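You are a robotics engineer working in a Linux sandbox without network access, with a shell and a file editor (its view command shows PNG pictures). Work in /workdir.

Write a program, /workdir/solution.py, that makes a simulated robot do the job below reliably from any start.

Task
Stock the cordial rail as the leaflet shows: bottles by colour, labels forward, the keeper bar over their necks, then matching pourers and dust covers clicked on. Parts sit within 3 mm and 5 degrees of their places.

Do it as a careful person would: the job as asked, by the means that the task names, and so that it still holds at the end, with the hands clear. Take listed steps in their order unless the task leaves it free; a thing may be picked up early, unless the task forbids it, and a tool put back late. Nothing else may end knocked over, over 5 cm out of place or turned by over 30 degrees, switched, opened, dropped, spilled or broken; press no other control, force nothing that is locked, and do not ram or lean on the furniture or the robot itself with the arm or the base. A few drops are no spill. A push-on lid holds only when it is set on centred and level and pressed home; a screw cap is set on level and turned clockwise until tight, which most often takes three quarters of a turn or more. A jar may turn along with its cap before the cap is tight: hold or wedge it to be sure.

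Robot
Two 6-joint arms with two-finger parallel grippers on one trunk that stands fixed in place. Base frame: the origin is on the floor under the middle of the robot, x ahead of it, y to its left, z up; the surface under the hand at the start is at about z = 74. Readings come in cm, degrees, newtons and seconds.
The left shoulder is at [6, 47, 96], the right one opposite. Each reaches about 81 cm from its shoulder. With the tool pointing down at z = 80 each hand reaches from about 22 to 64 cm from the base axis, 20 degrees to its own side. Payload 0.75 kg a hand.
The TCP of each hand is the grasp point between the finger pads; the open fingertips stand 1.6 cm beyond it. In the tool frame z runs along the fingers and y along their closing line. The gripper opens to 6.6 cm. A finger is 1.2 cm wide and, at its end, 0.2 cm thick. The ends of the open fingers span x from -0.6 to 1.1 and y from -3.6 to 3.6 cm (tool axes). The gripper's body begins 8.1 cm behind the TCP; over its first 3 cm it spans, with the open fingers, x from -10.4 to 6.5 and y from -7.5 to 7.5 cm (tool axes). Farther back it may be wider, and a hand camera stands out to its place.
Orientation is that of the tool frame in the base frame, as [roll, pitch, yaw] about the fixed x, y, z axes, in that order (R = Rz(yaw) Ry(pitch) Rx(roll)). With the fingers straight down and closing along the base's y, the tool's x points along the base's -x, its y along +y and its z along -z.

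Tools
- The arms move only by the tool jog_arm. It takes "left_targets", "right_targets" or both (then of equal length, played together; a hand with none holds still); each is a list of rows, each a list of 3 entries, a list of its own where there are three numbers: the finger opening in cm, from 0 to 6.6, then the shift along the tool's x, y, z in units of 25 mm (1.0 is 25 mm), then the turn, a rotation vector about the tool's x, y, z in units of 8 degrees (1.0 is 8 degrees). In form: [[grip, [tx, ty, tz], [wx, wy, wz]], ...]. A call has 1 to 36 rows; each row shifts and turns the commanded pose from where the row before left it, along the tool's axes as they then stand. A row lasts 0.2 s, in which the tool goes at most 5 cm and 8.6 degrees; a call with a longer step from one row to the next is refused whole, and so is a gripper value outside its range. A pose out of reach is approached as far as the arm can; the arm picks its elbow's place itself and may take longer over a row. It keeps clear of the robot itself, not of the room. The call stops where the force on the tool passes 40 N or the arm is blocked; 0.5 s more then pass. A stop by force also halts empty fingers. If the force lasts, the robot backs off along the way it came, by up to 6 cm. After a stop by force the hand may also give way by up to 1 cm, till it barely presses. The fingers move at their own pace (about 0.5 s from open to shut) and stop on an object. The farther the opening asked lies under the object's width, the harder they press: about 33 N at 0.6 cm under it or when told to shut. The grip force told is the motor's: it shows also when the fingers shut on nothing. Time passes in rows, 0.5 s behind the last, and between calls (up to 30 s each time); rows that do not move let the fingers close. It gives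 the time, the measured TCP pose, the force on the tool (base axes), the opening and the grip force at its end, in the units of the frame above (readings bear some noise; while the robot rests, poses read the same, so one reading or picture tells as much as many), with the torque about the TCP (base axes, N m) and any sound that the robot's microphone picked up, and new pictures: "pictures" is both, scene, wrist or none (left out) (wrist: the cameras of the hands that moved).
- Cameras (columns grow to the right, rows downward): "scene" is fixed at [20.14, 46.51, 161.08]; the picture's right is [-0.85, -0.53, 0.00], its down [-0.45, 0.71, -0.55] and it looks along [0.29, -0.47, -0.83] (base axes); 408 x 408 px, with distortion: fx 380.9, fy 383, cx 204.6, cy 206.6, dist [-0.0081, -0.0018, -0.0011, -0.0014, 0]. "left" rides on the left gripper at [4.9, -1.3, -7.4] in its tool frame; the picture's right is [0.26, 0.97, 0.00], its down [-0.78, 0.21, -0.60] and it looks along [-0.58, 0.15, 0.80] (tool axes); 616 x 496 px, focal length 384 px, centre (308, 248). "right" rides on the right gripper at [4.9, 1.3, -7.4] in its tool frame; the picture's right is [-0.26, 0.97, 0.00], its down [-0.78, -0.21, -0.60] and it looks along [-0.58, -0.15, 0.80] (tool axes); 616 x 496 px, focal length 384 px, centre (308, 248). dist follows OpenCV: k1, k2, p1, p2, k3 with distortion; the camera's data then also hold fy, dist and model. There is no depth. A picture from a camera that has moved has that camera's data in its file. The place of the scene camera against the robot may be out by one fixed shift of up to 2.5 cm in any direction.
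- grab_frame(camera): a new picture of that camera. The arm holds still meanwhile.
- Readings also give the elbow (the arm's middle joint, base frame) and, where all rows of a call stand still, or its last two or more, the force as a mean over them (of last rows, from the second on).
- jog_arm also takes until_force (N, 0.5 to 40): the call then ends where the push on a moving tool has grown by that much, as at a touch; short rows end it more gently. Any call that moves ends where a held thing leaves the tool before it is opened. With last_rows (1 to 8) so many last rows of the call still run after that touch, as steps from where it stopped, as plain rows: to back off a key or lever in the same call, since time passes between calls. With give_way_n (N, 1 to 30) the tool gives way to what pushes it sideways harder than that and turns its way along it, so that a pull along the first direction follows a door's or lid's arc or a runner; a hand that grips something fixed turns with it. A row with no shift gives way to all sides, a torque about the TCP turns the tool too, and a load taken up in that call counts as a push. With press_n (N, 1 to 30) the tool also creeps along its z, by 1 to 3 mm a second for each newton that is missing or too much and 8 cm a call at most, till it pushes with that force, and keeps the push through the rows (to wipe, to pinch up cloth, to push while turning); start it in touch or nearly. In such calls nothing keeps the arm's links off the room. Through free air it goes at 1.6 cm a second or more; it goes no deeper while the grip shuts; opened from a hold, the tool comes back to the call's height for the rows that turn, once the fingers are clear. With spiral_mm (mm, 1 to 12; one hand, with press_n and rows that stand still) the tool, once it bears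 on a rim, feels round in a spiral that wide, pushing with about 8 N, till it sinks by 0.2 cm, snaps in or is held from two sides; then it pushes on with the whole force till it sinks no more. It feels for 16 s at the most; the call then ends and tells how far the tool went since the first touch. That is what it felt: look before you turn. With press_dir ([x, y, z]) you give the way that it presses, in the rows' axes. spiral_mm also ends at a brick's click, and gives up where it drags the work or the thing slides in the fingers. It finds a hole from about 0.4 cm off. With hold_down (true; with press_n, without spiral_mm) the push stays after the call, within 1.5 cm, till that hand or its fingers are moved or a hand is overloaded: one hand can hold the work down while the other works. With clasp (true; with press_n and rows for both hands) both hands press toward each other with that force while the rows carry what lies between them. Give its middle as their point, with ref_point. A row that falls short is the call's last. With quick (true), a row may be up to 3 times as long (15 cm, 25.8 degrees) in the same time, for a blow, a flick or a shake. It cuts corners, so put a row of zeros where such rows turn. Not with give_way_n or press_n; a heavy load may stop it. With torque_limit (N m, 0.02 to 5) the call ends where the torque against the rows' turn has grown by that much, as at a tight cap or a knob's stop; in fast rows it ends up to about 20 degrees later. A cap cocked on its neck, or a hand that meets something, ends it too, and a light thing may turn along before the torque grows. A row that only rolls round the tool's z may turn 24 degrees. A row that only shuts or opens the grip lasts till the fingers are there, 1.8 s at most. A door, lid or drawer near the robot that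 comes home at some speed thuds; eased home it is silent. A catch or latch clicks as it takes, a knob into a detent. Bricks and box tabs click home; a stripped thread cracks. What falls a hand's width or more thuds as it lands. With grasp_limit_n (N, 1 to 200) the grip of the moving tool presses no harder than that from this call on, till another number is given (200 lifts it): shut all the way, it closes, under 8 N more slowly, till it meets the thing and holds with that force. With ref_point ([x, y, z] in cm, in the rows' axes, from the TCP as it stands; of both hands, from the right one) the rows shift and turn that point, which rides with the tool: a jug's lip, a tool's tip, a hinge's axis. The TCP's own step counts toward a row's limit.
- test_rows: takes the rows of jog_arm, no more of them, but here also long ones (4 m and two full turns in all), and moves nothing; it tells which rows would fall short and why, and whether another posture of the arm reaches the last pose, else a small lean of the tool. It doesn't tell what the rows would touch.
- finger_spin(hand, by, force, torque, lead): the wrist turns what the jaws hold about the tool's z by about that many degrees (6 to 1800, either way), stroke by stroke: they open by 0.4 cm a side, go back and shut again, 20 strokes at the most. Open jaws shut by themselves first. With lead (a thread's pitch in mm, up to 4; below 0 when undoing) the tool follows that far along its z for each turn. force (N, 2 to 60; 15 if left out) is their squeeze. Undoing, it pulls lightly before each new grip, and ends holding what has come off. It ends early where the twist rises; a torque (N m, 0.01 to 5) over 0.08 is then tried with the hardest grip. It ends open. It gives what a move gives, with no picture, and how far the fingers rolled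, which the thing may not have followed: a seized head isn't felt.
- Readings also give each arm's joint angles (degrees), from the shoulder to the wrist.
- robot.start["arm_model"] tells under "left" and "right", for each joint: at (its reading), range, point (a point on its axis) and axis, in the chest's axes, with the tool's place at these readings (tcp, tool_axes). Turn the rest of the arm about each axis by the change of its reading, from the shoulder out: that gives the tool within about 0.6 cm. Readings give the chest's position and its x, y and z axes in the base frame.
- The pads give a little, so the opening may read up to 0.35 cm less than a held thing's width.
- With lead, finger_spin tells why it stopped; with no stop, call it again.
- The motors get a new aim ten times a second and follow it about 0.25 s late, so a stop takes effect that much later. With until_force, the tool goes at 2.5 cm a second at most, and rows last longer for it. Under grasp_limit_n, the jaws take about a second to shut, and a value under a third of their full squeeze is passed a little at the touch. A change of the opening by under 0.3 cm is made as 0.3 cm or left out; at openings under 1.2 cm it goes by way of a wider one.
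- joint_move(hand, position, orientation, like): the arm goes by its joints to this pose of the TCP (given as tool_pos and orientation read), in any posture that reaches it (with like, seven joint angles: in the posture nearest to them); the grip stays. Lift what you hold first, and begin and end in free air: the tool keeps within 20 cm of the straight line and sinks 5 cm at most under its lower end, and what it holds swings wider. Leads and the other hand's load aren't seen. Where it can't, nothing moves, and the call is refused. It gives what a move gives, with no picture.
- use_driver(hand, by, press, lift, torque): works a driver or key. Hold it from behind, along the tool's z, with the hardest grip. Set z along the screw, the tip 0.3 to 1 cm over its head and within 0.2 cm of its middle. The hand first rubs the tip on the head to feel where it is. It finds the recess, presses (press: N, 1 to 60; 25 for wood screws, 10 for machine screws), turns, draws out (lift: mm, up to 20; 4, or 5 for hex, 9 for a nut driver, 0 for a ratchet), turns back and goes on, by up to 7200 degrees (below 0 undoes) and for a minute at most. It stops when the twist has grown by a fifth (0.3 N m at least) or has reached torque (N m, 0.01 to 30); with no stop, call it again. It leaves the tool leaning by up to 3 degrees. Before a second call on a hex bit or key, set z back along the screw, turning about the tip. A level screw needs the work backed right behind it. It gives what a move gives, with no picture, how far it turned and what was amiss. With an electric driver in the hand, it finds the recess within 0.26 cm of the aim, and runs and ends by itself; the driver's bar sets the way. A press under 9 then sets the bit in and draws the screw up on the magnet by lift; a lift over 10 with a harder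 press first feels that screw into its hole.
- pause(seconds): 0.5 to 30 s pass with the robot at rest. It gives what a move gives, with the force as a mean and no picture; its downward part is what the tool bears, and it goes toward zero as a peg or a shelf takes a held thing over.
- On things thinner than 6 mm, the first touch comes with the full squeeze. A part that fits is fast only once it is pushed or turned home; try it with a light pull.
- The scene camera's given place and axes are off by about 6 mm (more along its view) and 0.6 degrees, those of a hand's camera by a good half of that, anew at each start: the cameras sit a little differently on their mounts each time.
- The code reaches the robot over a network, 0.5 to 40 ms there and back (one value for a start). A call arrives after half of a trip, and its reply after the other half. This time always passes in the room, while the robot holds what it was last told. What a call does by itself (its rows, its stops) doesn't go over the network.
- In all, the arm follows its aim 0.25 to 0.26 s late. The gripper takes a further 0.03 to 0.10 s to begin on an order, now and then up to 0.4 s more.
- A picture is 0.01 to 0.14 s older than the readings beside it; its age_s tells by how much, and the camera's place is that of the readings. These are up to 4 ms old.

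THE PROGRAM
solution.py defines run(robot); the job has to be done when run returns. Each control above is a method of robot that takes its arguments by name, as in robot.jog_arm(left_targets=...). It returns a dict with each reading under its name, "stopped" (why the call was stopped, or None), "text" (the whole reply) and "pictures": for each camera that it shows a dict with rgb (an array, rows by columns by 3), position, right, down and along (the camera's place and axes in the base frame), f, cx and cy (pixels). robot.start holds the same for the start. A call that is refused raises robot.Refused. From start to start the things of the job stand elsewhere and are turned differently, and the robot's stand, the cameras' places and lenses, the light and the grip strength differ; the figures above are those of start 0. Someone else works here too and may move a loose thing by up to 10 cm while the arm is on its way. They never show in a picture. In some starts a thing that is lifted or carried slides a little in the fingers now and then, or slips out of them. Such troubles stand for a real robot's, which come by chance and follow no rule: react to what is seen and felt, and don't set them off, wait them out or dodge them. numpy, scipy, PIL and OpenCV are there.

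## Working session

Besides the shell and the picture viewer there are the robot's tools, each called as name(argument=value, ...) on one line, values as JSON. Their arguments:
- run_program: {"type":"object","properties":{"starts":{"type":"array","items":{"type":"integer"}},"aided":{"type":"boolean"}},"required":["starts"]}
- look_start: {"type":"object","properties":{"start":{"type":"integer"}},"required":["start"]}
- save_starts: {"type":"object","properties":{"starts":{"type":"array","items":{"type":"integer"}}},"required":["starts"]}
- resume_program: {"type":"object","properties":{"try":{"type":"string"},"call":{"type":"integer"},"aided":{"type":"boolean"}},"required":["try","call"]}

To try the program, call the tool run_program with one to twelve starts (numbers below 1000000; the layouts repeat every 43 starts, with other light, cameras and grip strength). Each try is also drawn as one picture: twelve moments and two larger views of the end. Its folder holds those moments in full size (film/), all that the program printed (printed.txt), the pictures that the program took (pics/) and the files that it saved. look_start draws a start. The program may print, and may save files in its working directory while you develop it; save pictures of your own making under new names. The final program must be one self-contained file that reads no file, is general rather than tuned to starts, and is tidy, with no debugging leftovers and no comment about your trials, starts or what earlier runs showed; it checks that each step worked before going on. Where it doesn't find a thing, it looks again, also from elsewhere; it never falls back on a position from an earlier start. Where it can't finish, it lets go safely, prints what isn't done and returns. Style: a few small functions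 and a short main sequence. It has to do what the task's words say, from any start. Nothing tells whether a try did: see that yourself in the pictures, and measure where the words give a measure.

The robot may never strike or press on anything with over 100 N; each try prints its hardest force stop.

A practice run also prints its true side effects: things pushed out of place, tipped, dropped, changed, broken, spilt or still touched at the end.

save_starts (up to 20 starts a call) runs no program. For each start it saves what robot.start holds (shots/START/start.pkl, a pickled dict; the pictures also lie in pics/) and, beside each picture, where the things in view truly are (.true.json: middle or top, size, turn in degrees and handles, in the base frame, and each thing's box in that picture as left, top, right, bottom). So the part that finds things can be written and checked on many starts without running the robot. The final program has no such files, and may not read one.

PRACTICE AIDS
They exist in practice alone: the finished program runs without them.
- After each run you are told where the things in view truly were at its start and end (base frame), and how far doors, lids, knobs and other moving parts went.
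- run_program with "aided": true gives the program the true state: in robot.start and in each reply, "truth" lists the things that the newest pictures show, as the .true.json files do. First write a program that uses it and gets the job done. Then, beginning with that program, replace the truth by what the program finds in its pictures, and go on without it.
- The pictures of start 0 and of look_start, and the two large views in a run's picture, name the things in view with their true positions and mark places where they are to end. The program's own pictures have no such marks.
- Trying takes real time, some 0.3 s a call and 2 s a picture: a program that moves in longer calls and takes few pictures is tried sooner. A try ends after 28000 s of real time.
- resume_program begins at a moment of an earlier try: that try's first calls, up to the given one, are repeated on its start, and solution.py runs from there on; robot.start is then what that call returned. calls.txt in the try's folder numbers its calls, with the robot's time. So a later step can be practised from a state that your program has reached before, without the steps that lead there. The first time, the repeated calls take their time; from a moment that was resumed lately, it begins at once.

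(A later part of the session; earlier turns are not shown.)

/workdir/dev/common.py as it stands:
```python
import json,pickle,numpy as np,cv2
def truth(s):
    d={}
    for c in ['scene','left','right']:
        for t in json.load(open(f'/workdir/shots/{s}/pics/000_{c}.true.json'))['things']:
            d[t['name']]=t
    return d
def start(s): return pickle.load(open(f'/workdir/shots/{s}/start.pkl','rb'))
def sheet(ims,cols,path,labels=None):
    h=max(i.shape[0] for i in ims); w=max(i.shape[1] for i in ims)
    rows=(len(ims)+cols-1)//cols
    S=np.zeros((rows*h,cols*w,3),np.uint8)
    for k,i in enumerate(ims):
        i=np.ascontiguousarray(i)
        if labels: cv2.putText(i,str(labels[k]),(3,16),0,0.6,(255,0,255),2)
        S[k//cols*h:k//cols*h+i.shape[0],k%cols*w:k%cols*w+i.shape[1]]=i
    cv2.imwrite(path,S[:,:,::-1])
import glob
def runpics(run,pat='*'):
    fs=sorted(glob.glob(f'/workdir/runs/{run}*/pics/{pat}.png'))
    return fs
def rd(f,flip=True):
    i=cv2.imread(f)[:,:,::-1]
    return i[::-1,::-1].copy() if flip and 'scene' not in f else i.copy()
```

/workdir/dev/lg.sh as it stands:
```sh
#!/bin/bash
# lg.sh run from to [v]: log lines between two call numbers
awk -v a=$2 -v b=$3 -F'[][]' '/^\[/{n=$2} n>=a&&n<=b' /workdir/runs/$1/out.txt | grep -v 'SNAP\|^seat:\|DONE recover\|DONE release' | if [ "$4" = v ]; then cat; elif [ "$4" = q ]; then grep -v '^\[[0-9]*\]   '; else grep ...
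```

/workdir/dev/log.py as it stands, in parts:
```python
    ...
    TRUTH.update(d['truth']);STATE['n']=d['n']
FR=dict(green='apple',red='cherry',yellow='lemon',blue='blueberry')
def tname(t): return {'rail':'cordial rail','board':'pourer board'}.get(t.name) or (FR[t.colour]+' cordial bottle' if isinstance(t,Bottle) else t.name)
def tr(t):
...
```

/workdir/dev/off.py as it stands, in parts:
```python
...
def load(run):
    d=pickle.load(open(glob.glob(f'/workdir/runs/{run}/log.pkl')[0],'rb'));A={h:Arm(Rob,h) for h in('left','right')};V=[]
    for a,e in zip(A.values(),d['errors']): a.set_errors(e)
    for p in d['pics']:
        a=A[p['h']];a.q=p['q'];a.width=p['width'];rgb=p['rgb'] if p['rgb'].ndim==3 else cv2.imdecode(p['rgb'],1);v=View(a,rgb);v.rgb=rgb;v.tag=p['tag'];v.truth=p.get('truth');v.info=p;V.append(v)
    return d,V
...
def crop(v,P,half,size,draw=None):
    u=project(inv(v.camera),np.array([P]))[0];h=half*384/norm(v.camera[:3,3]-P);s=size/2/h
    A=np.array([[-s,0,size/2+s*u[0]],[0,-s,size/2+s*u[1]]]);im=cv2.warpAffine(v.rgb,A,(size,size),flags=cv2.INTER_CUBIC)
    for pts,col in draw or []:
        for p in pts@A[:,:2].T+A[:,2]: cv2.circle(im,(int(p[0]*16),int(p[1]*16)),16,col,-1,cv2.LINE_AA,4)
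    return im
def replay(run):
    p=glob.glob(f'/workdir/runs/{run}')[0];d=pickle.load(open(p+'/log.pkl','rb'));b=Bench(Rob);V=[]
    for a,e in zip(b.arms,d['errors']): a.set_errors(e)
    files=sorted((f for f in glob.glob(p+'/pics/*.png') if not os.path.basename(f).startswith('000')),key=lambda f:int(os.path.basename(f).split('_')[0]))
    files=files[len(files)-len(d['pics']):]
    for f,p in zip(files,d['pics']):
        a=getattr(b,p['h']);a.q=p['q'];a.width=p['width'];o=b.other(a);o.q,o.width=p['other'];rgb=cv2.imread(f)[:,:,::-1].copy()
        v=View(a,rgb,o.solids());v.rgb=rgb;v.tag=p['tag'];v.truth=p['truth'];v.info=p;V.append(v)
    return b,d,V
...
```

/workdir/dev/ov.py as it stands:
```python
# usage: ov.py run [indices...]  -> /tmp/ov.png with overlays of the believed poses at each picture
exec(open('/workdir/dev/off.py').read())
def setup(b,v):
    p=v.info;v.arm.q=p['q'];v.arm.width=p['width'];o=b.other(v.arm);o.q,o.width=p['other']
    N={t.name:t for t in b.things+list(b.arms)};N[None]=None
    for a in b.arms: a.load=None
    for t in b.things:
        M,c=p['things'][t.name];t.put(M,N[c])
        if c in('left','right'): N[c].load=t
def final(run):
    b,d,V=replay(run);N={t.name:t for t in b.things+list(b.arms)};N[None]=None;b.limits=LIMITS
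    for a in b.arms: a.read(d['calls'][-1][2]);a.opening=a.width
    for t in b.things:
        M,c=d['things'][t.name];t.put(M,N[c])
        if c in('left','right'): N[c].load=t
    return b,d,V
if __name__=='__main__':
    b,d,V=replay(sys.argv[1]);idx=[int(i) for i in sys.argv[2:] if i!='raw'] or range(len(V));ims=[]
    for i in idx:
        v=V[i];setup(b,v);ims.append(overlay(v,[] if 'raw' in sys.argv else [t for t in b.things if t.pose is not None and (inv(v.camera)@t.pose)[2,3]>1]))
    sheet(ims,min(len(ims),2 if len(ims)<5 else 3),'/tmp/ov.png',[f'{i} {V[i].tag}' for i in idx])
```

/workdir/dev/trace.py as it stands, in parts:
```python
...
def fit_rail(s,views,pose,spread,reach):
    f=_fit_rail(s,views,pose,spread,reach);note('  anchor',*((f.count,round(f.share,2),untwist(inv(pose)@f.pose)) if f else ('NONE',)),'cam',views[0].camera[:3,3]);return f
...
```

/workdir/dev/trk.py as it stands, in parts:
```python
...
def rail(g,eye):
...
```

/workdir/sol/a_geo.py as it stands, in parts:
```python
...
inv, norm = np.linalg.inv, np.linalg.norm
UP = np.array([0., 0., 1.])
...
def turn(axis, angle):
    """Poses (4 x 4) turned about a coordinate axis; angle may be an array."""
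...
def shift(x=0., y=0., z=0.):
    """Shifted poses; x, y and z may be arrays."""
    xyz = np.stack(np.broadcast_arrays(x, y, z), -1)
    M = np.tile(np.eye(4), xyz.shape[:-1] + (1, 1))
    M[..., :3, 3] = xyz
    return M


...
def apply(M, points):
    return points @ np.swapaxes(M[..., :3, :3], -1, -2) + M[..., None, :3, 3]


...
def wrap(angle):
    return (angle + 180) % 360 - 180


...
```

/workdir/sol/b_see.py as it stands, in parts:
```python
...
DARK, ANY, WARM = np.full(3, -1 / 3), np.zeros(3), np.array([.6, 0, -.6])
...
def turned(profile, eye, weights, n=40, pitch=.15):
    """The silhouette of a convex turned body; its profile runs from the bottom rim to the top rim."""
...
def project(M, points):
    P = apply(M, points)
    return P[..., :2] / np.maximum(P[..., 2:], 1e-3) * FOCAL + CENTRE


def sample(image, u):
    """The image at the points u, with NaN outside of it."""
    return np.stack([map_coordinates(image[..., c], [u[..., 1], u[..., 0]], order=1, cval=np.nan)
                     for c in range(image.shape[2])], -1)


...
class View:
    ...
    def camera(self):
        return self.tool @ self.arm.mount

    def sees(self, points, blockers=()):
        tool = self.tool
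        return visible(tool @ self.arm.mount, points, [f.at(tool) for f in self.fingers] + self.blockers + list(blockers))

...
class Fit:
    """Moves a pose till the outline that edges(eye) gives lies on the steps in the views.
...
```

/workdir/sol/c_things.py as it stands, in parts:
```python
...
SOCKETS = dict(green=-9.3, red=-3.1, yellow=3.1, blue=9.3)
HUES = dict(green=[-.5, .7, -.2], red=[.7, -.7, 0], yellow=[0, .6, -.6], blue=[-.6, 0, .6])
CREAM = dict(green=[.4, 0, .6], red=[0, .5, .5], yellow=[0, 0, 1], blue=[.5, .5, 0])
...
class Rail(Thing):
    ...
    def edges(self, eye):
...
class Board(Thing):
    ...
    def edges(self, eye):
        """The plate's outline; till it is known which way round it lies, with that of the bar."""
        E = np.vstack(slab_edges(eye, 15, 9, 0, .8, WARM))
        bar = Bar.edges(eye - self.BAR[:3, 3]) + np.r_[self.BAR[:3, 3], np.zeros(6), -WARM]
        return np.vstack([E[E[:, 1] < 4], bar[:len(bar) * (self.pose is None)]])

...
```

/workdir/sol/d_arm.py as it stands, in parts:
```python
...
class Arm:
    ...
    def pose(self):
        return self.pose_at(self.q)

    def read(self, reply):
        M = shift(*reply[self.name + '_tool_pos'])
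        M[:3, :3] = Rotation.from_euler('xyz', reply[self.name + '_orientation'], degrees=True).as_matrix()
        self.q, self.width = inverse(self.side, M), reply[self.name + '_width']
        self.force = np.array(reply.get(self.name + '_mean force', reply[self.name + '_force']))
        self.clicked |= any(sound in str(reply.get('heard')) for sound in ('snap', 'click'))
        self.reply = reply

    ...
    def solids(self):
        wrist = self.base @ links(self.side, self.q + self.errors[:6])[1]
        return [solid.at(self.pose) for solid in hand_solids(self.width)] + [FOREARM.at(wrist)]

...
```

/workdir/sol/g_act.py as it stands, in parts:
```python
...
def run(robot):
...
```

View /tmp/ov.png

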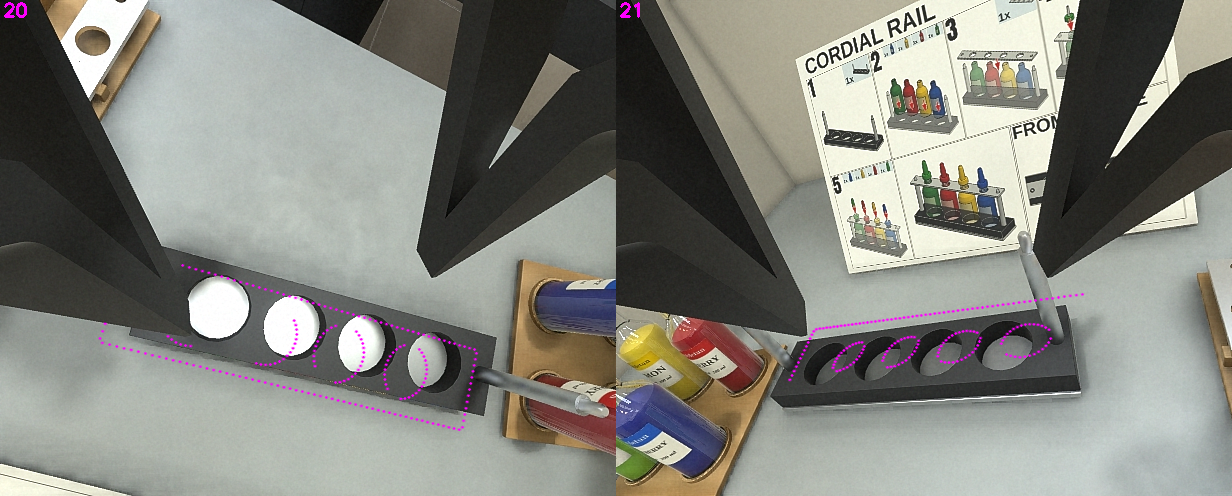

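```bash
cd /workdir; grep -n '!!\|FAIL\|MOVED' runs/036_start13/out.txt | cut -c1-130 | tail -32; W=200 dev/lg.sh 036_start13 186 200 v | tail -12;  W=200 dev/lg.sh 036_start13 664 676 v | tail -9; python3 - <<'E'
import pickle,glob
for r in ('036_start13','036_start24'):
    d=pickle.load(open(f'/workdir/runs/{r}/log.pkl','rb'))
    for i,(n,k,x) in enumerate(d['calls']):
        if x.get('stopped') or x.get('heard'): print(r,i+1,x.get('time'),x.get('heard'),str(x.get('stopped'))[:40],x['left_tool_pos'],x['left_width'])
E
```

```text
81:[123] FAIL carry something is in the way of the green bottle
111:[152] FAIL aim the green bottle is not seen in the hand
145:[195] !! stopped in row 6 (left hand): the held thing left the tool; the commanded pose is now the measured one []
146:[195] FAIL pick the left arm stopped: stopped in row 6 (left hand): the held thing left the tool; the commanded pose is now th
194:[249] FAIL aim the red bottle is not seen in the hand
224:[278] FAIL aim the red bottle is not seen in the hand
279:[341] FAIL aim the yellow bottle has slid in the fingers
346:[429] FAIL check_seat the rail is not where it was
354:[435] FAIL check_seat the yellow bottle does not sit right
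380:[468] FAIL carry the rail has been moved
405:[493] FAIL aim the blue bottle is not seen in the hand
429:[516] FAIL aim the blue bottle is not seen in the hand
523:[644] FAIL check_seat the rail is not where it was
550:[673] !! stopped in row 2 (left hand): the held thing left the tool; the commanded pose is now the measured one []
551:[673] FAIL pick the left arm stopped: stopped in row 2 (left hand): the held thing left the tool; the commanded pose is now th
602:[739] FAIL aim the rail is not where it was
637:[788] FAIL aim the red bottle is not seen in the hand
696:[859] FAIL aim the yellow bottle has slid in the fingers
755:[924] FAIL check_seat the rail is not where it was
762:[928] FAIL check_seat the yellow bottle does not sit right
805:[982] FAIL aim the rail is not where it was
828:[1005] FAIL aim the rail is not where it was
851:[1026] FAIL aim the blue bottle is not seen in the hand
908:[1091] FAIL aim the red bottle is not seen in the hand
945:[1135] FAIL aim the rail is not where it was
1012:[1224] FAIL check_seat the rail is not where it was
1060:[1281] FAIL aim the rail is not where it was
1090:[1310] FAIL aim the yellow bottle is not seen in the hand
1120:[1339] FAIL aim the yellow bottle is not seen in the hand
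1176:[1408] FAIL aim the blue bottle has slid in the fingers
1241:[1483] FAIL check_seat the rail is not where it was
1249:[1489] FAIL check_seat the blue bottle does not sit right
[187] left line_up 2 moved [-0.23 -0.04 -0.55] F [1. -1. 2.] w 3.6 miss [0.03 -0.15 -0.03] [-0.04 -0.07 0.04] 
[188] left slide 1 moved [-0.25 0.59 -2.33] F [1. 0. 2.] w 3.6 miss [0.16 -0.23 0.18] [-0.07 -0.11 0.02] 
[189] left grip 1 moved [0.01 0.05 -0.04] F [1. -1. 4.] w 2.03 miss [0.04 -0.17 0.31] [-0.06 -0.06 -0.02] 
[190] left slide 1 moved [0.03 0.01 0.12] F [6. -2. -6.] w 2.03 miss [0.03 -0.09 -0.04] [0.03 0.01 -0.18] 
[191] left slide 1 moved [-0.18 0.07 0.26] F [-0. -0. -8.] w 2.03 miss [0.23 0.28 0.04] [-0.15 0.08 -0.32] 
[192] left slide 1 moved [0.05 0.03 0.79] F [0. 0. -8.] w 2.03 miss [0.25 0.19 0.07] [-0.1 0.11 -0.03] 
[193] left slide 1 moved [0.11 -0.22 0.87] F [1. -1. -7.] w 2.03 miss [-0.28 0.21 0.08] [0.01 -0.11 0.04] 
[194] left slide 1 moved [-0.07 0.06 1.37] F [0. -1. -8.] w 2.03 miss [-0.25 0.12 -0.02] [-0.06 -0.05 -0.09] 
[195] !! stopped in row 6 (left hand): the held thing left the tool; the commanded pose is now the measured one []
[195] FAIL pick the left arm stopped: stopped in row 6 (left hand): the held thing left the tool; the commanded pose is now the measured one
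[196] left grip 1 moved [-0.07 0.05 0.02] F [-3. 1. -1.] w 6.54 miss [0.23 0.28 0.05] [-0.07 0.05 0.02] 
[668] left grip 1 moved [0.03 -0.01 -0.01] F [-1. -2. 6.] w 2.13 miss [0.26 0.05 0.31] [0.01 -0.02 -0.03] 
[669] left slide 1 moved [-0.02 -0.01 0.39] F [-1. 1. -7.] w 1.99 miss [0.21 0.05 0.46] [-0.02 -0.01 0.09] 
[670] left slide 1 moved [0.07 -0.16 0.3] F [2. -7. -6.] w 1.99 miss [-0.27 0.05 0.08] [0.05 -0.17 -0.02] 
[671] left slide 1 moved [-0.11 0.3 0.31] F [-0. 0. -7.] w 1.99 miss [0.56 0.17 0.08] [-0.06 0.13 -0.21] 
[672] left slide 1 moved [0.08 -0.06 0.94] F [1. -2. -8.] w 1.99 miss [0.13 -0.02 0.14] [0.03 0.07 -0.07] 
[673] !! stopped in row 2 (left hand): the held thing left the tool; the commanded pose is now the measured one []
[673] FAIL pick the left arm stopped: stopped in row 2 (left hand): the held thing left the tool; the commanded pose is now the measured one
[675] left grip 1 moved [-0.08 0.03 -0.02] F [-1. 3. 1.] w 3.18 miss [0.08 0.19 0.08] [-0.09 0.02 -0.03] 
[676] left slide 1 moved [-0.25 0.02 0.19] F [-0. 2. -2.] w 3.18 miss [0.58 0.45 0.] [-0.14 0.21 -0.48] 
036_start13 195 388.2 None stopped in row 6 (left hand): the held t [50.48, 34.61, 99.67] 0.0
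036_start13 673 1183.7 None stopped in row 2 (left hand): the held t [29.15, 8.31, 91.04] 0.0
036_start24 396 700.6 None stopped in row 2 (left hand): the held t [44.2, 16.24, 90.95] 0.0
```

```bash
cd /workdir; W=175 dev/lg.sh 036_start0 60 1070 q | grep -v 'DONE locate\|DONE insert\|DONE carry\|END\|DONE pick\|DONE aim'; W=200 dev/lg.sh 036_start0 160 170 v | tail -6; W=200 dev/lg.sh 036_start0 444 455 v | tail -12;  W=200 dev/lg.sh 036_start0 955 975 v | tail -14
```

```text
[63] ROUTE blue bottle 0.8 left w 2.0 3.6 3.6 tilt 21 cam under at [0.06 -0.1 13.59] -> tilt 20 cam under at [0.06 -0.1 13.59] cpu 0.3
[134] DONE check_seat blue bottle [55.25 12.31 81.79] yaw 27.4 tilt 0.2 truth ([55.0, 12.6, 81.8], 26.0, 0) miss [0.15 0.02 0.16 0.06 -0.13 -0.11] t 331
[138] ROUTE yellow bottle 0.7 left w 2.0 3.6 3.6 tilt 15 cam over at [-0.33 0.25 13.44] -> tilt 15 cam over at [-0.33 0.25 13.44] cpu 0.3
[169] FAIL carry something is in the way of the yellow bottle
[169] ROUTE yellow bottle 0.4 left w 2.0 0.0 3.6 tilt 16 cam over at [-0.31 0.23 13.38] -> tilt 15 cam over at [-0.31 0.23 13.38] cpu 0.1
[221] DONE check_seat yellow bottle [49.7 9.54 81.66] yaw 27.6 tilt 0.1 truth ([49.5, 9.7, 81.8], 26.0, 0) miss [-0. 0.07 0.36 0.05 -0.07 -0.24] t 487
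[225] ROUTE red bottle 0.6 left w 2.0 3.6 3.6 tilt 10 cam over at [-0.3 0.25 13.49] -> tilt 10 cam over at [-0.3 0.25 13.49] cpu 0.2
[301] DONE check_seat red bottle [44.13 6.58 81.76] yaw 29.5 tilt 0.9 truth ([43.9, 6.9, 81.8], 27.0, 0) miss [0.9 -0.09 2.3 -0.04 -0.05 -0.14] t 617
[305] ROUTE green bottle 0.4 left w 2.0 3.6 3.6 tilt 8 cam under at [0.09 -0.2 13.6] -> tilt 8 cam under at [0.09 -0.2 13.6] cpu 0.2
[374] DONE check_seat green bottle [38.62 3.74 81.78] yaw 29.4 tilt 0.4 truth ([38.4, 4.0, 81.8], 28.0, 0) miss [0.42 0.06 2.21 -0.05 -0.12 -0.12] t 732
[379] ROUTE keeper bar 4.3 right w 3.8 5.4 5.4 tilt 35 cam under at [-4.19 0. 0.91] -> tilt 34 cam under at [-4.19 0. 0.91] cpu 1.6
[431] DONE check_seat keeper bar [46.86 8.16 87.05] yaw 27.2 tilt 0.0 truth ([46.7, 8.4, 87.0], 27.0, 0) miss [0. 0. 0. 0. -0. 0.] t 842
[437] ROUTE green pourer 4.7 right w 2.72 4.32 4.32 tilt 25 cam under at [-0.15 0.01 3.48] -> tilt 23 cam under at [-0.15 0.01 3.48] cpu 1.2
[454] FAIL pick the fingers missed the green pourer
[459] ROUTE green pourer 5.3 right w 2.72 4.32 4.32 tilt 29 cam over at [-0.51 0.59 3.18] -> tilt 28 cam over at [-0.51 0.59 3.18] cpu 1.3
[506] !! None ['heard: snap']
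[511] DONE fasten green pourer [38.66 3.69 90.23] yaw 127.0 tilt 0.4 truth ([38.4, 4.0, 90.3], 37.0, 0) t 963
[517] ROUTE red pourer 6.1 right w 0.51 2.11 1.71 tilt 29 cam under at [-0.07 0.08 5.91] -> tilt 81 cam over at [0.49 0.56 2.19] PASSED cpu 2.2
[558] DONE hand_over red pourer [31.56 -2.39 106.82] yaw -4.6 tilt 38.1 truth ([31.2, -2.3, 106.5], -87.0, 38) t 1037
[581] !! None ['heard: snap']
[586] DONE fasten red pourer [44.18 6.46 90.21] yaw 62.1 tilt 0.9 truth ([43.9, 6.9, 90.3], -29.0, 0) t 1085
[591] ROUTE yellow pourer 6.0 right w 0.51 2.11 1.71 tilt 9 cam under at [-0.17 0.14 6.1] -> tilt 79 cam over at [-0.6 0.06 2.07] PASSED cpu 1.3
[630] DONE hand_over yellow pourer [36.65 6.58 102.8] yaw -90.5 tilt 29.8 truth ([36.4, 6.6, 102.8], -176.0, 30) t 1148
[656] !! None ['heard: snap']
[661] DONE fasten yellow pourer [49.71 9.55 90.11] yaw -49.5 tilt 0.1 truth ([49.4, 9.8, 90.3], -138.0, 0) t 1195
[666] ROUTE blue pourer 6.0 right w 0.51 2.11 1.71 tilt 20 cam under at [0.01 -0.04 6.25] -> tilt 79 cam over at [0.5 0.05 2.17] PASSED cpu 1.0
[703] DONE hand_over blue pourer [47.27 -5.35 106.52] yaw 81.9 tilt 47.1 truth ([47.1, -5.2, 106.5], -8.0, 47) t 1256
[731] !! None ['heard: snap']
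[736] DONE fasten blue pourer [55.27 12.3 90.24] yaw 112.3 tilt 0.2 truth ([55.0, 12.6, 90.3], 22.0, 0) t 1301
[741] ROUTE green dust cover 6.8 right w 1.33 2.93 2.93 tilt 4 cam over at [-1.05 -0.07 2.78] -> tilt 93 cam over at [-1.05 -0.07 2.78] cpu 1.3
[805] !! None ['heard: snap']
[810] DONE fasten green dust cover [38.67 3.68 92.05] yaw 94.4 tilt 0.4 truth ([38.4, 4.1, 92.1], -63.0, 0) t 1424
[816] ROUTE red dust cover 8.1 right w 1.56 2.56 2.76 tilt 22 cam over at [-0.93 -0.21 0.05] -> tilt 21 cam under at [-0.02 0.09 3.87] PASSED cpu 1.5
[861] DONE hand_over red dust cover [34.77 2.21 102.88] yaw 92.5 tilt 88.0 truth ([34.8, 2.3, 102.7], -86.0, 92) t 1489
[907] !! None ['heard: snap']
[912] DONE fasten red dust cover [44.19 6.43 92.03] yaw -167.8 tilt 0.9 truth ([43.9, 6.9, 92.1], 1.0, 0) t 1563
[917] ROUTE yellow dust cover 7.3 right w 1.55 2.55 2.75 tilt 20 cam over at [-0.9 0.15 0.06] -> tilt 26 cam under at [-0.02 -0.12 3.77] PASSED cpu 1.4
[960] DONE hand_over yellow dust cover [35.98 11.46 103.74] yaw 35.6 tilt 18.7 truth ([35.9, 11.2, 103.6], -174.0, 4) t 1630
[968] FAIL aim the yellow dust cover has slid in the fingers
[971] FAIL recover out of the left arm's reach
recover: out of the left arm's reach
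[972] ROUTE yellow dust cover 0.8 left w 1.42 0.0 3.02 tilt 8 cam under at [0.17 0.41 3.96] -> tilt 32 cam under at [0.17 0.41 3.96] cpu 0.1
[1001] !! None ['heard: snap']
[1006] DONE fasten yellow dust cover [49.71 9.55 91.93] yaw 61.6 tilt 0.1 truth ([49.4, 9.8, 92.1], -151.0, 0) t 1720
[1011] ROUTE blue dust cover 11.1 right w 1.33 2.93 1.83 tilt 64 cam under at [-0.55 0.69 4.1] -> tilt 64 cam under at [-0.55 0.69 4.1] cpu 1.2
[1059] !! None ['heard: snap']
[1064] DONE fasten blue dust cover [55.27 12.29 92.06] yaw 114.9 tilt 0.2 truth ([55.0, 12.6, 92.1], -25.0, 0) t 1805
The rail is stocked.
[1066] real 1810 cpu 167 pics 156
[167] left slide 1 moved [-0.04 0.03 -0.72] F [4. -3. -1.] w 1.98 miss [-0.39 -0.39 0.26] [0.04 -0.07 0.53] 
[168] left slide 1 moved [0.01 -0.08 -0.71] F [3. -2. -0.] w 1.98 miss [-0.69 -0.46 0.3] [0.05 -0.14 0.73] 
[169] left slide 1 moved [0.02 -0.04 -0.72] F [1. 0. -0.] w 1.98 miss [-0.79 -0.55 0.29] [0.07 -0.18 0.92] 
[169] left sink 9 moved [-0.15 -0.29 -6.83] F [1. 0. -0.] w 1.98 miss [-0.79 -0.55 0.29] [0.07 -0.18 0.92] 
[169] FAIL carry something is in the way of the yellow bottle
[169] ROUTE yellow bottle 0.4 left w 2.0 0.0 3.6 tilt 16 cam over at [-0.31 0.23 13.38] -> tilt 15 cam over at [-0.31 0.23 13.38] cpu 0.1
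[447] right line_up 4 moved [0.27 -0.08 -0.55] F [-4. -4. 3.] w 4.29 miss [-0.29 -0.06 0.05] [-0.07 -0.04 0.02] 
[448] right slide 1 moved [0.95 -0.07 -2.18] F [-4. -3. 3.] w 4.29 miss [-0.35 0.08 0.33] [-0.09 0.08 0.03] 
[449] right grip 1 moved [0.05 0.02 0.] F [-6. -4. 3.] w 3.15 miss [-0.37 -0.02 0.33] [-0.04 0.1 0.03] 
[451] right grip 1 moved [0.03 0. 0.03] F [1. 1. -1.] w 4.37 miss [-0.23 -0.16 0.12] [0.03 -0.01 0.04] 
[452] right slide 1 moved [-0.39 -0.05 0.22] F [5. 5. -4.] w 4.37 miss [-0.13 0.32 0.1] [-0.07 -0.11 -0.37] 
[453] right slide 1 moved [-0.56 0.23 1.7] F [5. 4. -3.] w 4.37 miss [-0.12 -0.08 -0.05] [-0.03 0. -0.04] 
[454] right slide 1 moved [-1.1 0.27 2.62] F [5. 4. -4.] w 4.37 miss [-0.02 0.15 0.11] [-0.01 0.05 0.03] 
[454] FAIL pick the fingers missed the green pourer
[455] right grip 1 moved [-0.12 -0.09 -0.03] F [3. 2. -3.] w 6.57 miss [-0.35 0.31 -0.06] [-0.13 -0.04 0.] 
[962] right grip 1 moved [-0.03 -0.04 -0.03] F [4. 0. 2.] w 6.57 miss [0. 0.09 -0.2] [-0.03 -0.04 -0.03] 
[964] left line_up 2 moved [0.41 0.1 -0.81] F [14. -10. 3.] w 1.1 miss [0.29 -0.07 0.21] [0.27 -0.07 -0.26] seat [0.29 -0.07 0.21] [0.27 -0.05 4.15]
[968] anchor 187 0.63 [-0.19 -0.22 -0.63 0.1 0.02 0.06] cam [31.19 -2.87 104.45]
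[968] anchor 598 0.75 [-1.07 0.06 -0.41 -0.08 -0.18 0.21] cam [56.98 -4.9 102.29]
[968] fit yellow dust cover 103 0.96 turn [15.03 20.44 -0.67] move [-0.29 -0.04 0.21] pic 145
[968] FAIL aim the yellow dust cover has slid in the fingers
[969] left slide 1 moved [-0.17 -0.01 0.54] F [-11. 8. 0.] w 1.1 miss [0.08 -0.06 -0.2] [-0.17 -0.01 0.24] seat [15.47 20.26 -0.7] [-0.18 -0.09 4.89]
[970] left slide 1 moved [0.04 -0.03 0.24] F [-9. 8. -0.] w 1.1 miss [0.09 -0.06 -0.22] [-0.13 -0.04 0.08] seat [15.48 20.25 -0.72] [-0.14 -0.12 5.13]
[971] left slide 1 moved [0.01 -0.02 0.2] F [-7. 6. 0.] w 1.1 miss [0.09 -0.07 -0.34] [-0.12 -0.06 -0.22] seat [15.5 20.23 -0.83] [-0.13 -0.14 5.33]
[971] FAIL recover out of the left arm's reach
recover: out of the left arm's reach
[972] fit yellow dust cover 27 0.69 turn [-0.02 -0.9 -0.09] move [0.09 0.18 0.08] pic 146
[972] ROUTE yellow dust cover 0.8 left w 1.42 0.0 3.02 tilt 8 cam under at [0.17 0.41 3.96] -> tilt 32 cam under at [0.17 0.41 3.96] cpu 0.1
[974] DONE carry yellow dust cover [49.9 9.56 96.55] yaw 61.7 tilt 0.5 truth ([49.6, 9.9, 96.4], -150.0, 3) t 1668
```

```bash
cd /workdir; cat > /tmp/u1.py <<'E'
exec(open('/workdir/dev/ov.py').read().split("if __name__")[0])
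FR=dict(green='apple',red='cherry',yellow='lemon',blue='blueberry')
def strip(v,t,pose,b):
    a,z=np.meshgrid(np.radians(np.arange(-100,100,.75)),np.arange(10.2,-.2,-.075))
    n=np.stack([np.sin(a),-np.cos(a),0*a],-1).reshape(-1,3);P=apply(pose,2.41*n+z.reshape(-1,1)*UP);eye=v.camera[:3,3]
    ok=v.sees(P,b.solids(t))&(((eye-P)*(n@pose[:3,:3].T)).sum(1)>.15*norm(eye-P,axis=1))
    im=sample(v.rgb.astype(np.float32),project(inv(v.camera),P));im[~ok]=0
    im=np.nan_to_num(im).reshape(*a.shape,3).astype(np.uint8)
    for d in(-62.6,0,62.6): im[::6,int((d+100)/.75)]=(255,0,255)
    return im,ok.mean()
ims=[];lab=[]
for run,idx in(('036_start24',[26,27,41,42,54,55,56,57,64,65,98,99]),('036_start13',[26,27,38,39,55,56])):
    b,d,V=replay(run)
    for i in idx:
        v=V[i];setup(b,v)
        for t in b.bottles:
            if t.pose is None or t.carrier in b.arms: continue
            tr=v.truth[FR[t.colour]+' cordial bottle'];pose=shift(*t.pose[:3,3])@turn(2,tr['yaw']+.3)
            im,s=strip(v,t,pose,b)
            if s>.3 and len(ims)<30: ims.append(im);lab.append(f'{run[-2:]} {i} {t.colour}')
    del V
sheet(ims,5,'/tmp/ov.png',lab)
E
python3 /tmp/u1.py; python3 - <<'E'
import pickle
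d=pickle.load(open('/workdir/runs/036_start0/log.pkl','rb'))
for i in (448,449,450): print({k:v for k,v in d['calls'][i][2].items() if k in('time','right_width','right_finger_force')})
print(d['calls'][448][1]); print(d['calls'][447][2]['time'])
E
```

```text
{'time': 760.0, 'right_width': 3.15, 'right_finger_force': 33.3}
{'time': 760.7, 'right_width': 3.15, 'right_finger_force': 33.4}
{'time': 762.0, 'right_width': 4.37, 'right_finger_force': 0.0}
{'right_targets': [[0.0, [np.float64(0.0), np.float64(1.7763568394002505e-15), np.float64(0.0)], [np.float64(4.5579418461196654e-17), np.float64(1.4945189860245348e-17), np.float64(2.279825546104169e-15)]], [0.0, [np.float64(-5.684341886080802e-15), np.float64(1.7763568394002505e-15), np.float64(0.0)], [np.float64(-4.3347871819814834e-17), np.float64(1.4945189860245348e-17), np.float64(-2.5227862189062756e-16)]], [0.0, [np.float64(-5.684341886080802e-15), np.float64(3.552713678800501e-16), np.float64(0.0)], [np.float64(-4.3347871819814834e-17), np.float64(1.4945189860245348e-17), np.float64(-2.5227862189062756e-16)]]]}
758.6
```

View /tmp/ov.png

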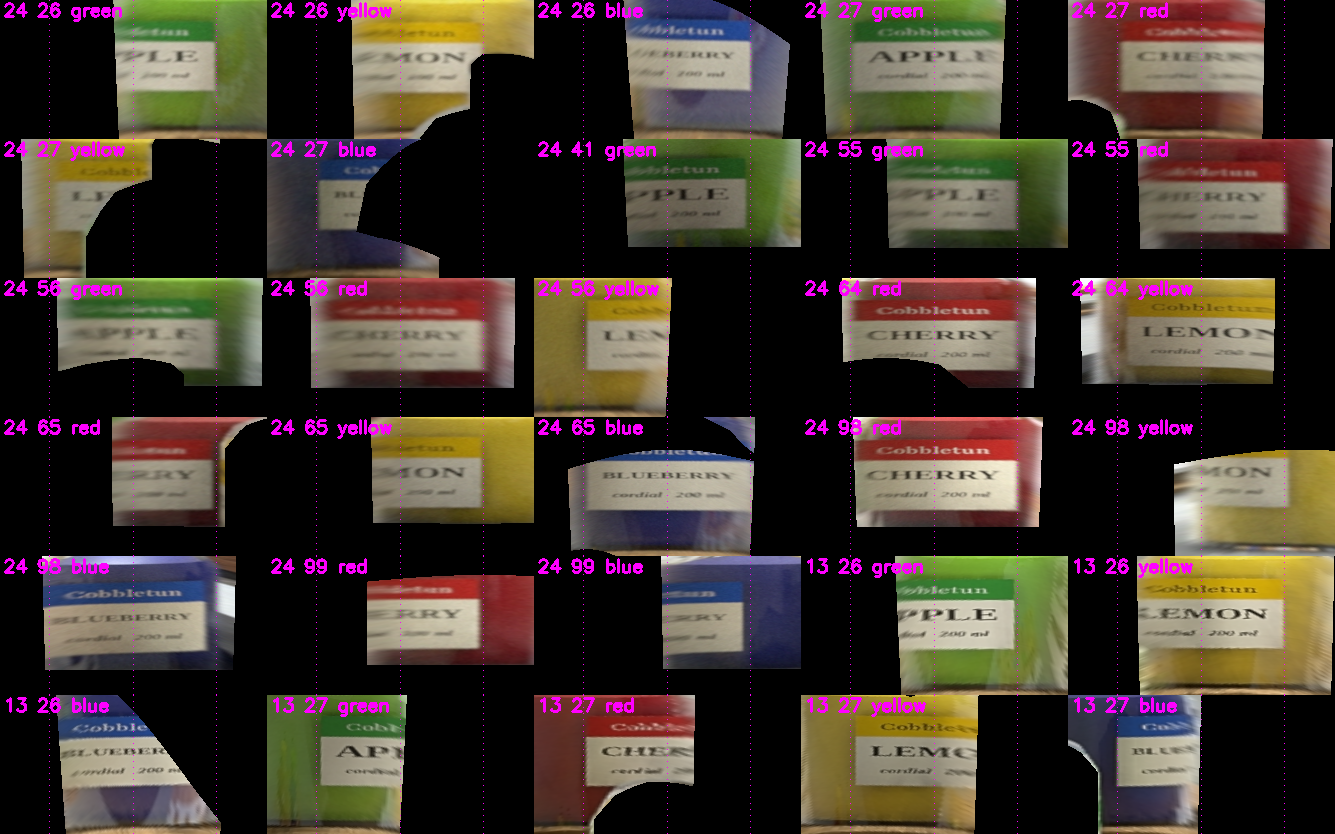

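```bash
cd /workdir; cat > /tmp/u2.py <<'E'
exec(open('/workdir/dev/ov.py').read().split("if __name__")[0])
FR=dict(green='apple',red='cherry',yellow='lemon',blue='blueberry')
rows=[]
for run in('036_start24','036_start13','036_start0'):
    b,d,V=replay(run,lambda i,p:p['tag'] in('locate','check_seat'))
    for v in V:
        if v is None: continue
        setup(b,v)
        dy={'24':.3,'13':.3,'t0':.3}[run[-2:]]
        for t in b.bottles:
            if t.pose is None or t.carrier in b.arms or (v.arm is b.right and run[-2:]=='13'): continue
            tr=v.truth[FR[t.colour]+' cordial bottle'];pose=shift(*t.pose[:3,3])@turn(2,tr['yaw']+dy)
            if norm(pose[:2,3]-tr['centre'][:2])>1.3: continue
            bl=b.solids(t)
            def body(eye):
                E=t.edges(eye);return E[~((abs(E[:,5])>.9)&(E[:,9:]==CREAM[t.colour]).all(1))]
            f=Fit([v],body,pose,[.3,.3,.001,.3,.3,.2],7,bl)
            if f.count<70 or f.share<.6: continue
            pose=f.pose;eye=(inv(pose)@v.camera)[:3,3]
            for s in(-1,1):
                a,z=np.meshgrid(np.radians(s*np.arange(48,74,.5)),np.linspace(3.6,6.8,17))
                n=np.stack([np.sin(a),-np.cos(a),0*a],-1).reshape(-1,3);X=2.41*n+z.reshape(-1,1)*UP;P=apply(pose,X)
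                ok=v.sees(P,bl).reshape(a.shape).all(1)
                view=np.degrees(np.arctan2(eye[0],-eye[1]));off=wrap(view-s*61)*s
                if ok.sum()<8 or abs(off)>62: continue
                prof=np.median((sample(v.image,project(inv(v.camera),P))@CREAM[t.colour]).reshape(a.shape)[ok],0)
                hi,lo=prof[8:14].mean(),prof[-10:].mean();k=np.arange(len(prof))
                if hi-lo<15: continue
                e=48+.5*(8+np.clip((prof[8:]-lo)/(hi-lo),0,1).sum()-.5)
                rows.append((s,off,e,list(SOCKETS).index(t.colour),norm(eye),f.count,f.bias,np.degrees(np.arctan2(eye[2]-5,norm(eye[:2])))))
    del V
R=np.array(rows);np.save('/tmp/R.npy',R)
for s in(-1,1):
    for lo in range(-60,60,20):
        m=(R[:,0]==s)&(R[:,1]>=lo)&(R[:,1]<lo+20)
        if m.any(): print(s,lo,m.sum(),np.median(R[m,2]).round(1),R[m,2].std().round(1),np.sort(R[m,2]).round(0)[:18])
E
python3 - <<'E'
p='/workdir/dev/off.py';s=open(p).read()
s=s.replace("def replay(run):","def replay(run,want=lambda i,p:True):").replace("    for f,p in zip(files,d['pics']):\n        a=getattr","    for i,(f,p) in enumerate(zip(files,d['pics'])):\n        if not want(i,p): V.append(None);continue\n        a=getattr")
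open(p,'w').write(s)
p='/workdir/dev/ov.py';s=open(p).read()
s=s.replace("b,d,V=replay(sys.argv[1]);idx=[int(i) for i in sys.argv[2:] if i!='raw'] or range(len(V));","idx=[int(i) for i in sys.argv[2:] if i!='raw'];b,d,V=replay(sys.argv[1],lambda i,p:i in idx);")
open(p,'w').write(s)
E
python3 /tmp/u2.py
```

```text
-1 -60 11 61.7 2.0 [56. 61. 61. 61. 61. 62. 62. 62. 63. 63. 63.]
-1 -40 18 62.4 1.0 [60. 60. 60. 61. 61. 62. 62. 62. 62. 62. 62. 63. 63. 63. 63. 63. 63. 64.]
-1 -20 9 61.8 1.0 [60. 61. 61. 61. 62. 62. 62. 63. 63.]
-1 0 6 60.5 0.3 [60. 60. 61. 61. 61. 61.]
-1 20 1 60.8 0.0 [61.]
1 -60 15 61.1 1.7 [59. 59. 60. 60. 61. 61. 61. 61. 61. 62. 62. 63. 64. 64. 65.]
1 -40 16 61.0 1.8 [59. 59. 59. 60. 60. 60. 61. 61. 61. 61. 62. 63. 64. 64. 64. 64.]
1 -20 14 60.4 0.9 [59. 60. 60. 60. 60. 60. 60. 61. 61. 61. 61. 62. 62. 63.]
1 0 4 60.3 0.5 [60. 60. 61. 61.]
1 20 4 59.1 0.7 [58. 59. 59. 60.]
1 40 1 60.3 0.0 [60.]
```

```bash
cd /workdir; cat > /tmp/u3.py <<'E'
exec(open('/workdir/dev/ov.py').read().split("if __name__")[0])
FR=dict(green='apple',red='cherry',yellow='lemon',blue='blueberry')
ims=[]
for run,off in(('036_start24',[0,.22,.1]),('036_start0',[.27,-.27,.05])):
    b,d,V=replay(run,lambda i,p:p['tag'] in('aim',) and i<62)
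    for i,v in enumerate(V):
        if v is None: continue
        setup(b,v);t=b.left.load
        if not isinstance(t,Bottle): continue
        f=b.fit_rail([v],b.rail.pose,[.5,.5,1,.4,.4,.3],16)
        if not f: continue
        v.fix=b.rail.pose@inv(f.pose)
        tr=v.truth[FR[t.colour]+' cordial bottle'];pose=t.pose.copy();pose[:3,3]=np.array(tr['centre'])+off-7*pose[:3,2];pose[2,3]=tr['centre'][2]-7+.1
        bl=b.solids(t);out=[]
        for z0,sel in((.4,lambda E:(E[:,2]<1)&(abs(E[:,5])<.5)),(9.4,lambda E:(E[:,2]>9)&(abs(E[:,5])<.5))):
            g=Fit([v],lambda eye:(lambda E:E[sel(E)])(turned([(2.3,.4),(2.3,9.4)],eye,HUES[t.colour],80)),pose,[.01,.01,.01,.05,.05,1],11,bl);out+=[g.count,round(g.share,2),round(z0+(inv(pose)@g.pose)[2,3],2)]
        g=Fit([v],lambda eye:(lambda E:E[abs(E[:,5])>.5])(turned([(2.3,.4),(2.3,9.4)],eye,HUES[t.colour],80)),pose,[.5,.5,.01,.3,.3,.01],11,bl);dist=norm(v.camera[:3,3]-pose[:3,3]-5*UP)
        print(run,i,t.colour,out,'r',round(2.3+g.bias*dist/384,2),g.count,round(g.share,2),'elev',round(np.degrees(np.arcsin((v.camera[2,3]-pose[2,3]-5)/dist))))
        if len(ims)<8:
            M=inv(v.camera)@g.pose;E=turned([(2.3,.4),(2.3,9.4)],inv(M)[:3,3],ANY,40,1)
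            ims.append(crop(v,pose[:3,3]+6*UP,8,400,[(project(M,E[:,:3]),(255,0,255))]))
sheet(ims,4,'/tmp/ov.png',['']*8)
E
python3 /tmp/u3.py
```

```text
036_start24 31 green [34, 0.92, np.float64(0.61), 40, 0.93, np.float64(9.66)] r 2.3 115 0.94 elev 21
036_start24 33 green [38, 1.0, np.float64(0.5), 6, 1.0, np.float64(9.25)] r 2.3 115 0.94 elev 54
036_start24 36 green [36, 0.97, np.float64(0.55), 35, 0.81, np.float64(9.61)] r 2.31 116 0.95 elev 22
036_start24 37 green [38, 1.0, np.float64(0.62), 1, 1.0, np.float64(9.42)] r 2.3 101 0.99 elev 45
036_start24 39 green [34, 0.92, np.float64(0.56), 13, 0.54, np.float64(9.64)] r 2.3 68 0.56 elev 30
036_start24 40 green [37, 1.0, np.float64(0.61), 42, 0.98, np.float64(9.65)] r 2.31 122 1.0 elev 20
036_start24 49 red [29, 0.81, np.float64(0.51), 40, 0.91, np.float64(9.6)] r 2.3 61 0.5 elev 22
036_start24 50 red [36, 0.97, np.float64(0.59), 34, 0.83, np.float64(8.97)] r 2.32 108 0.89 elev 55
036_start24 52 red [28, 0.76, np.float64(0.52), 34, 0.79, np.float64(9.57)] r 2.3 64 0.52 elev 22
036_start24 53 red [37, 1.0, np.float64(0.61), 28, 0.65, np.float64(9.65)] r 2.31 96 0.79 elev 26
036_start24 60 yellow [37, 1.0, np.float64(0.63), 33, 0.77, np.float64(9.68)] r 2.31 97 0.8 elev 26
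036_start24 61 yellow [31, 0.84, np.float64(0.56), 38, 0.88, np.float64(9.7)] r 2.31 80 0.66 elev 24
036_start0 32 blue [21, 0.55, np.float64(0.44), 25, 0.6, np.float64(9.57)] r 2.29 57 0.47 elev 28
036_start0 33 blue [32, 0.84, np.float64(0.65), 31, 0.74, np.float64(9.68)] r 2.31 71 0.58 elev 23
036_start0 40 yellow [37, 1.0, np.float64(0.64), 28, 0.65, np.float64(9.67)] r 2.3 92 0.75 elev 26
036_start0 41 yellow [38, 1.0, np.float64(0.47), 32, 0.76, np.float64(9.48)] r 2.31 111 0.91 elev 25
036_start0 48 red [38, 1.0, np.float64(0.57), 36, 0.86, np.float64(9.54)] r 2.3 73 0.6 elev 21
036_start0 49 red [37, 1.0, np.float64(0.59), 42, 0.98, np.float64(9.6)] r 2.31 98 0.8 elev 19
036_start0 56 green [30, 0.79, np.float64(0.61), 33, 0.79, np.float64(9.65)] r 2.3 70 0.57 elev 19
036_start0 57 green [17, 0.68, np.float64(0.52), 19, 0.44, np.float64(9.57)] r 2.3 33 0.54 elev 28
```

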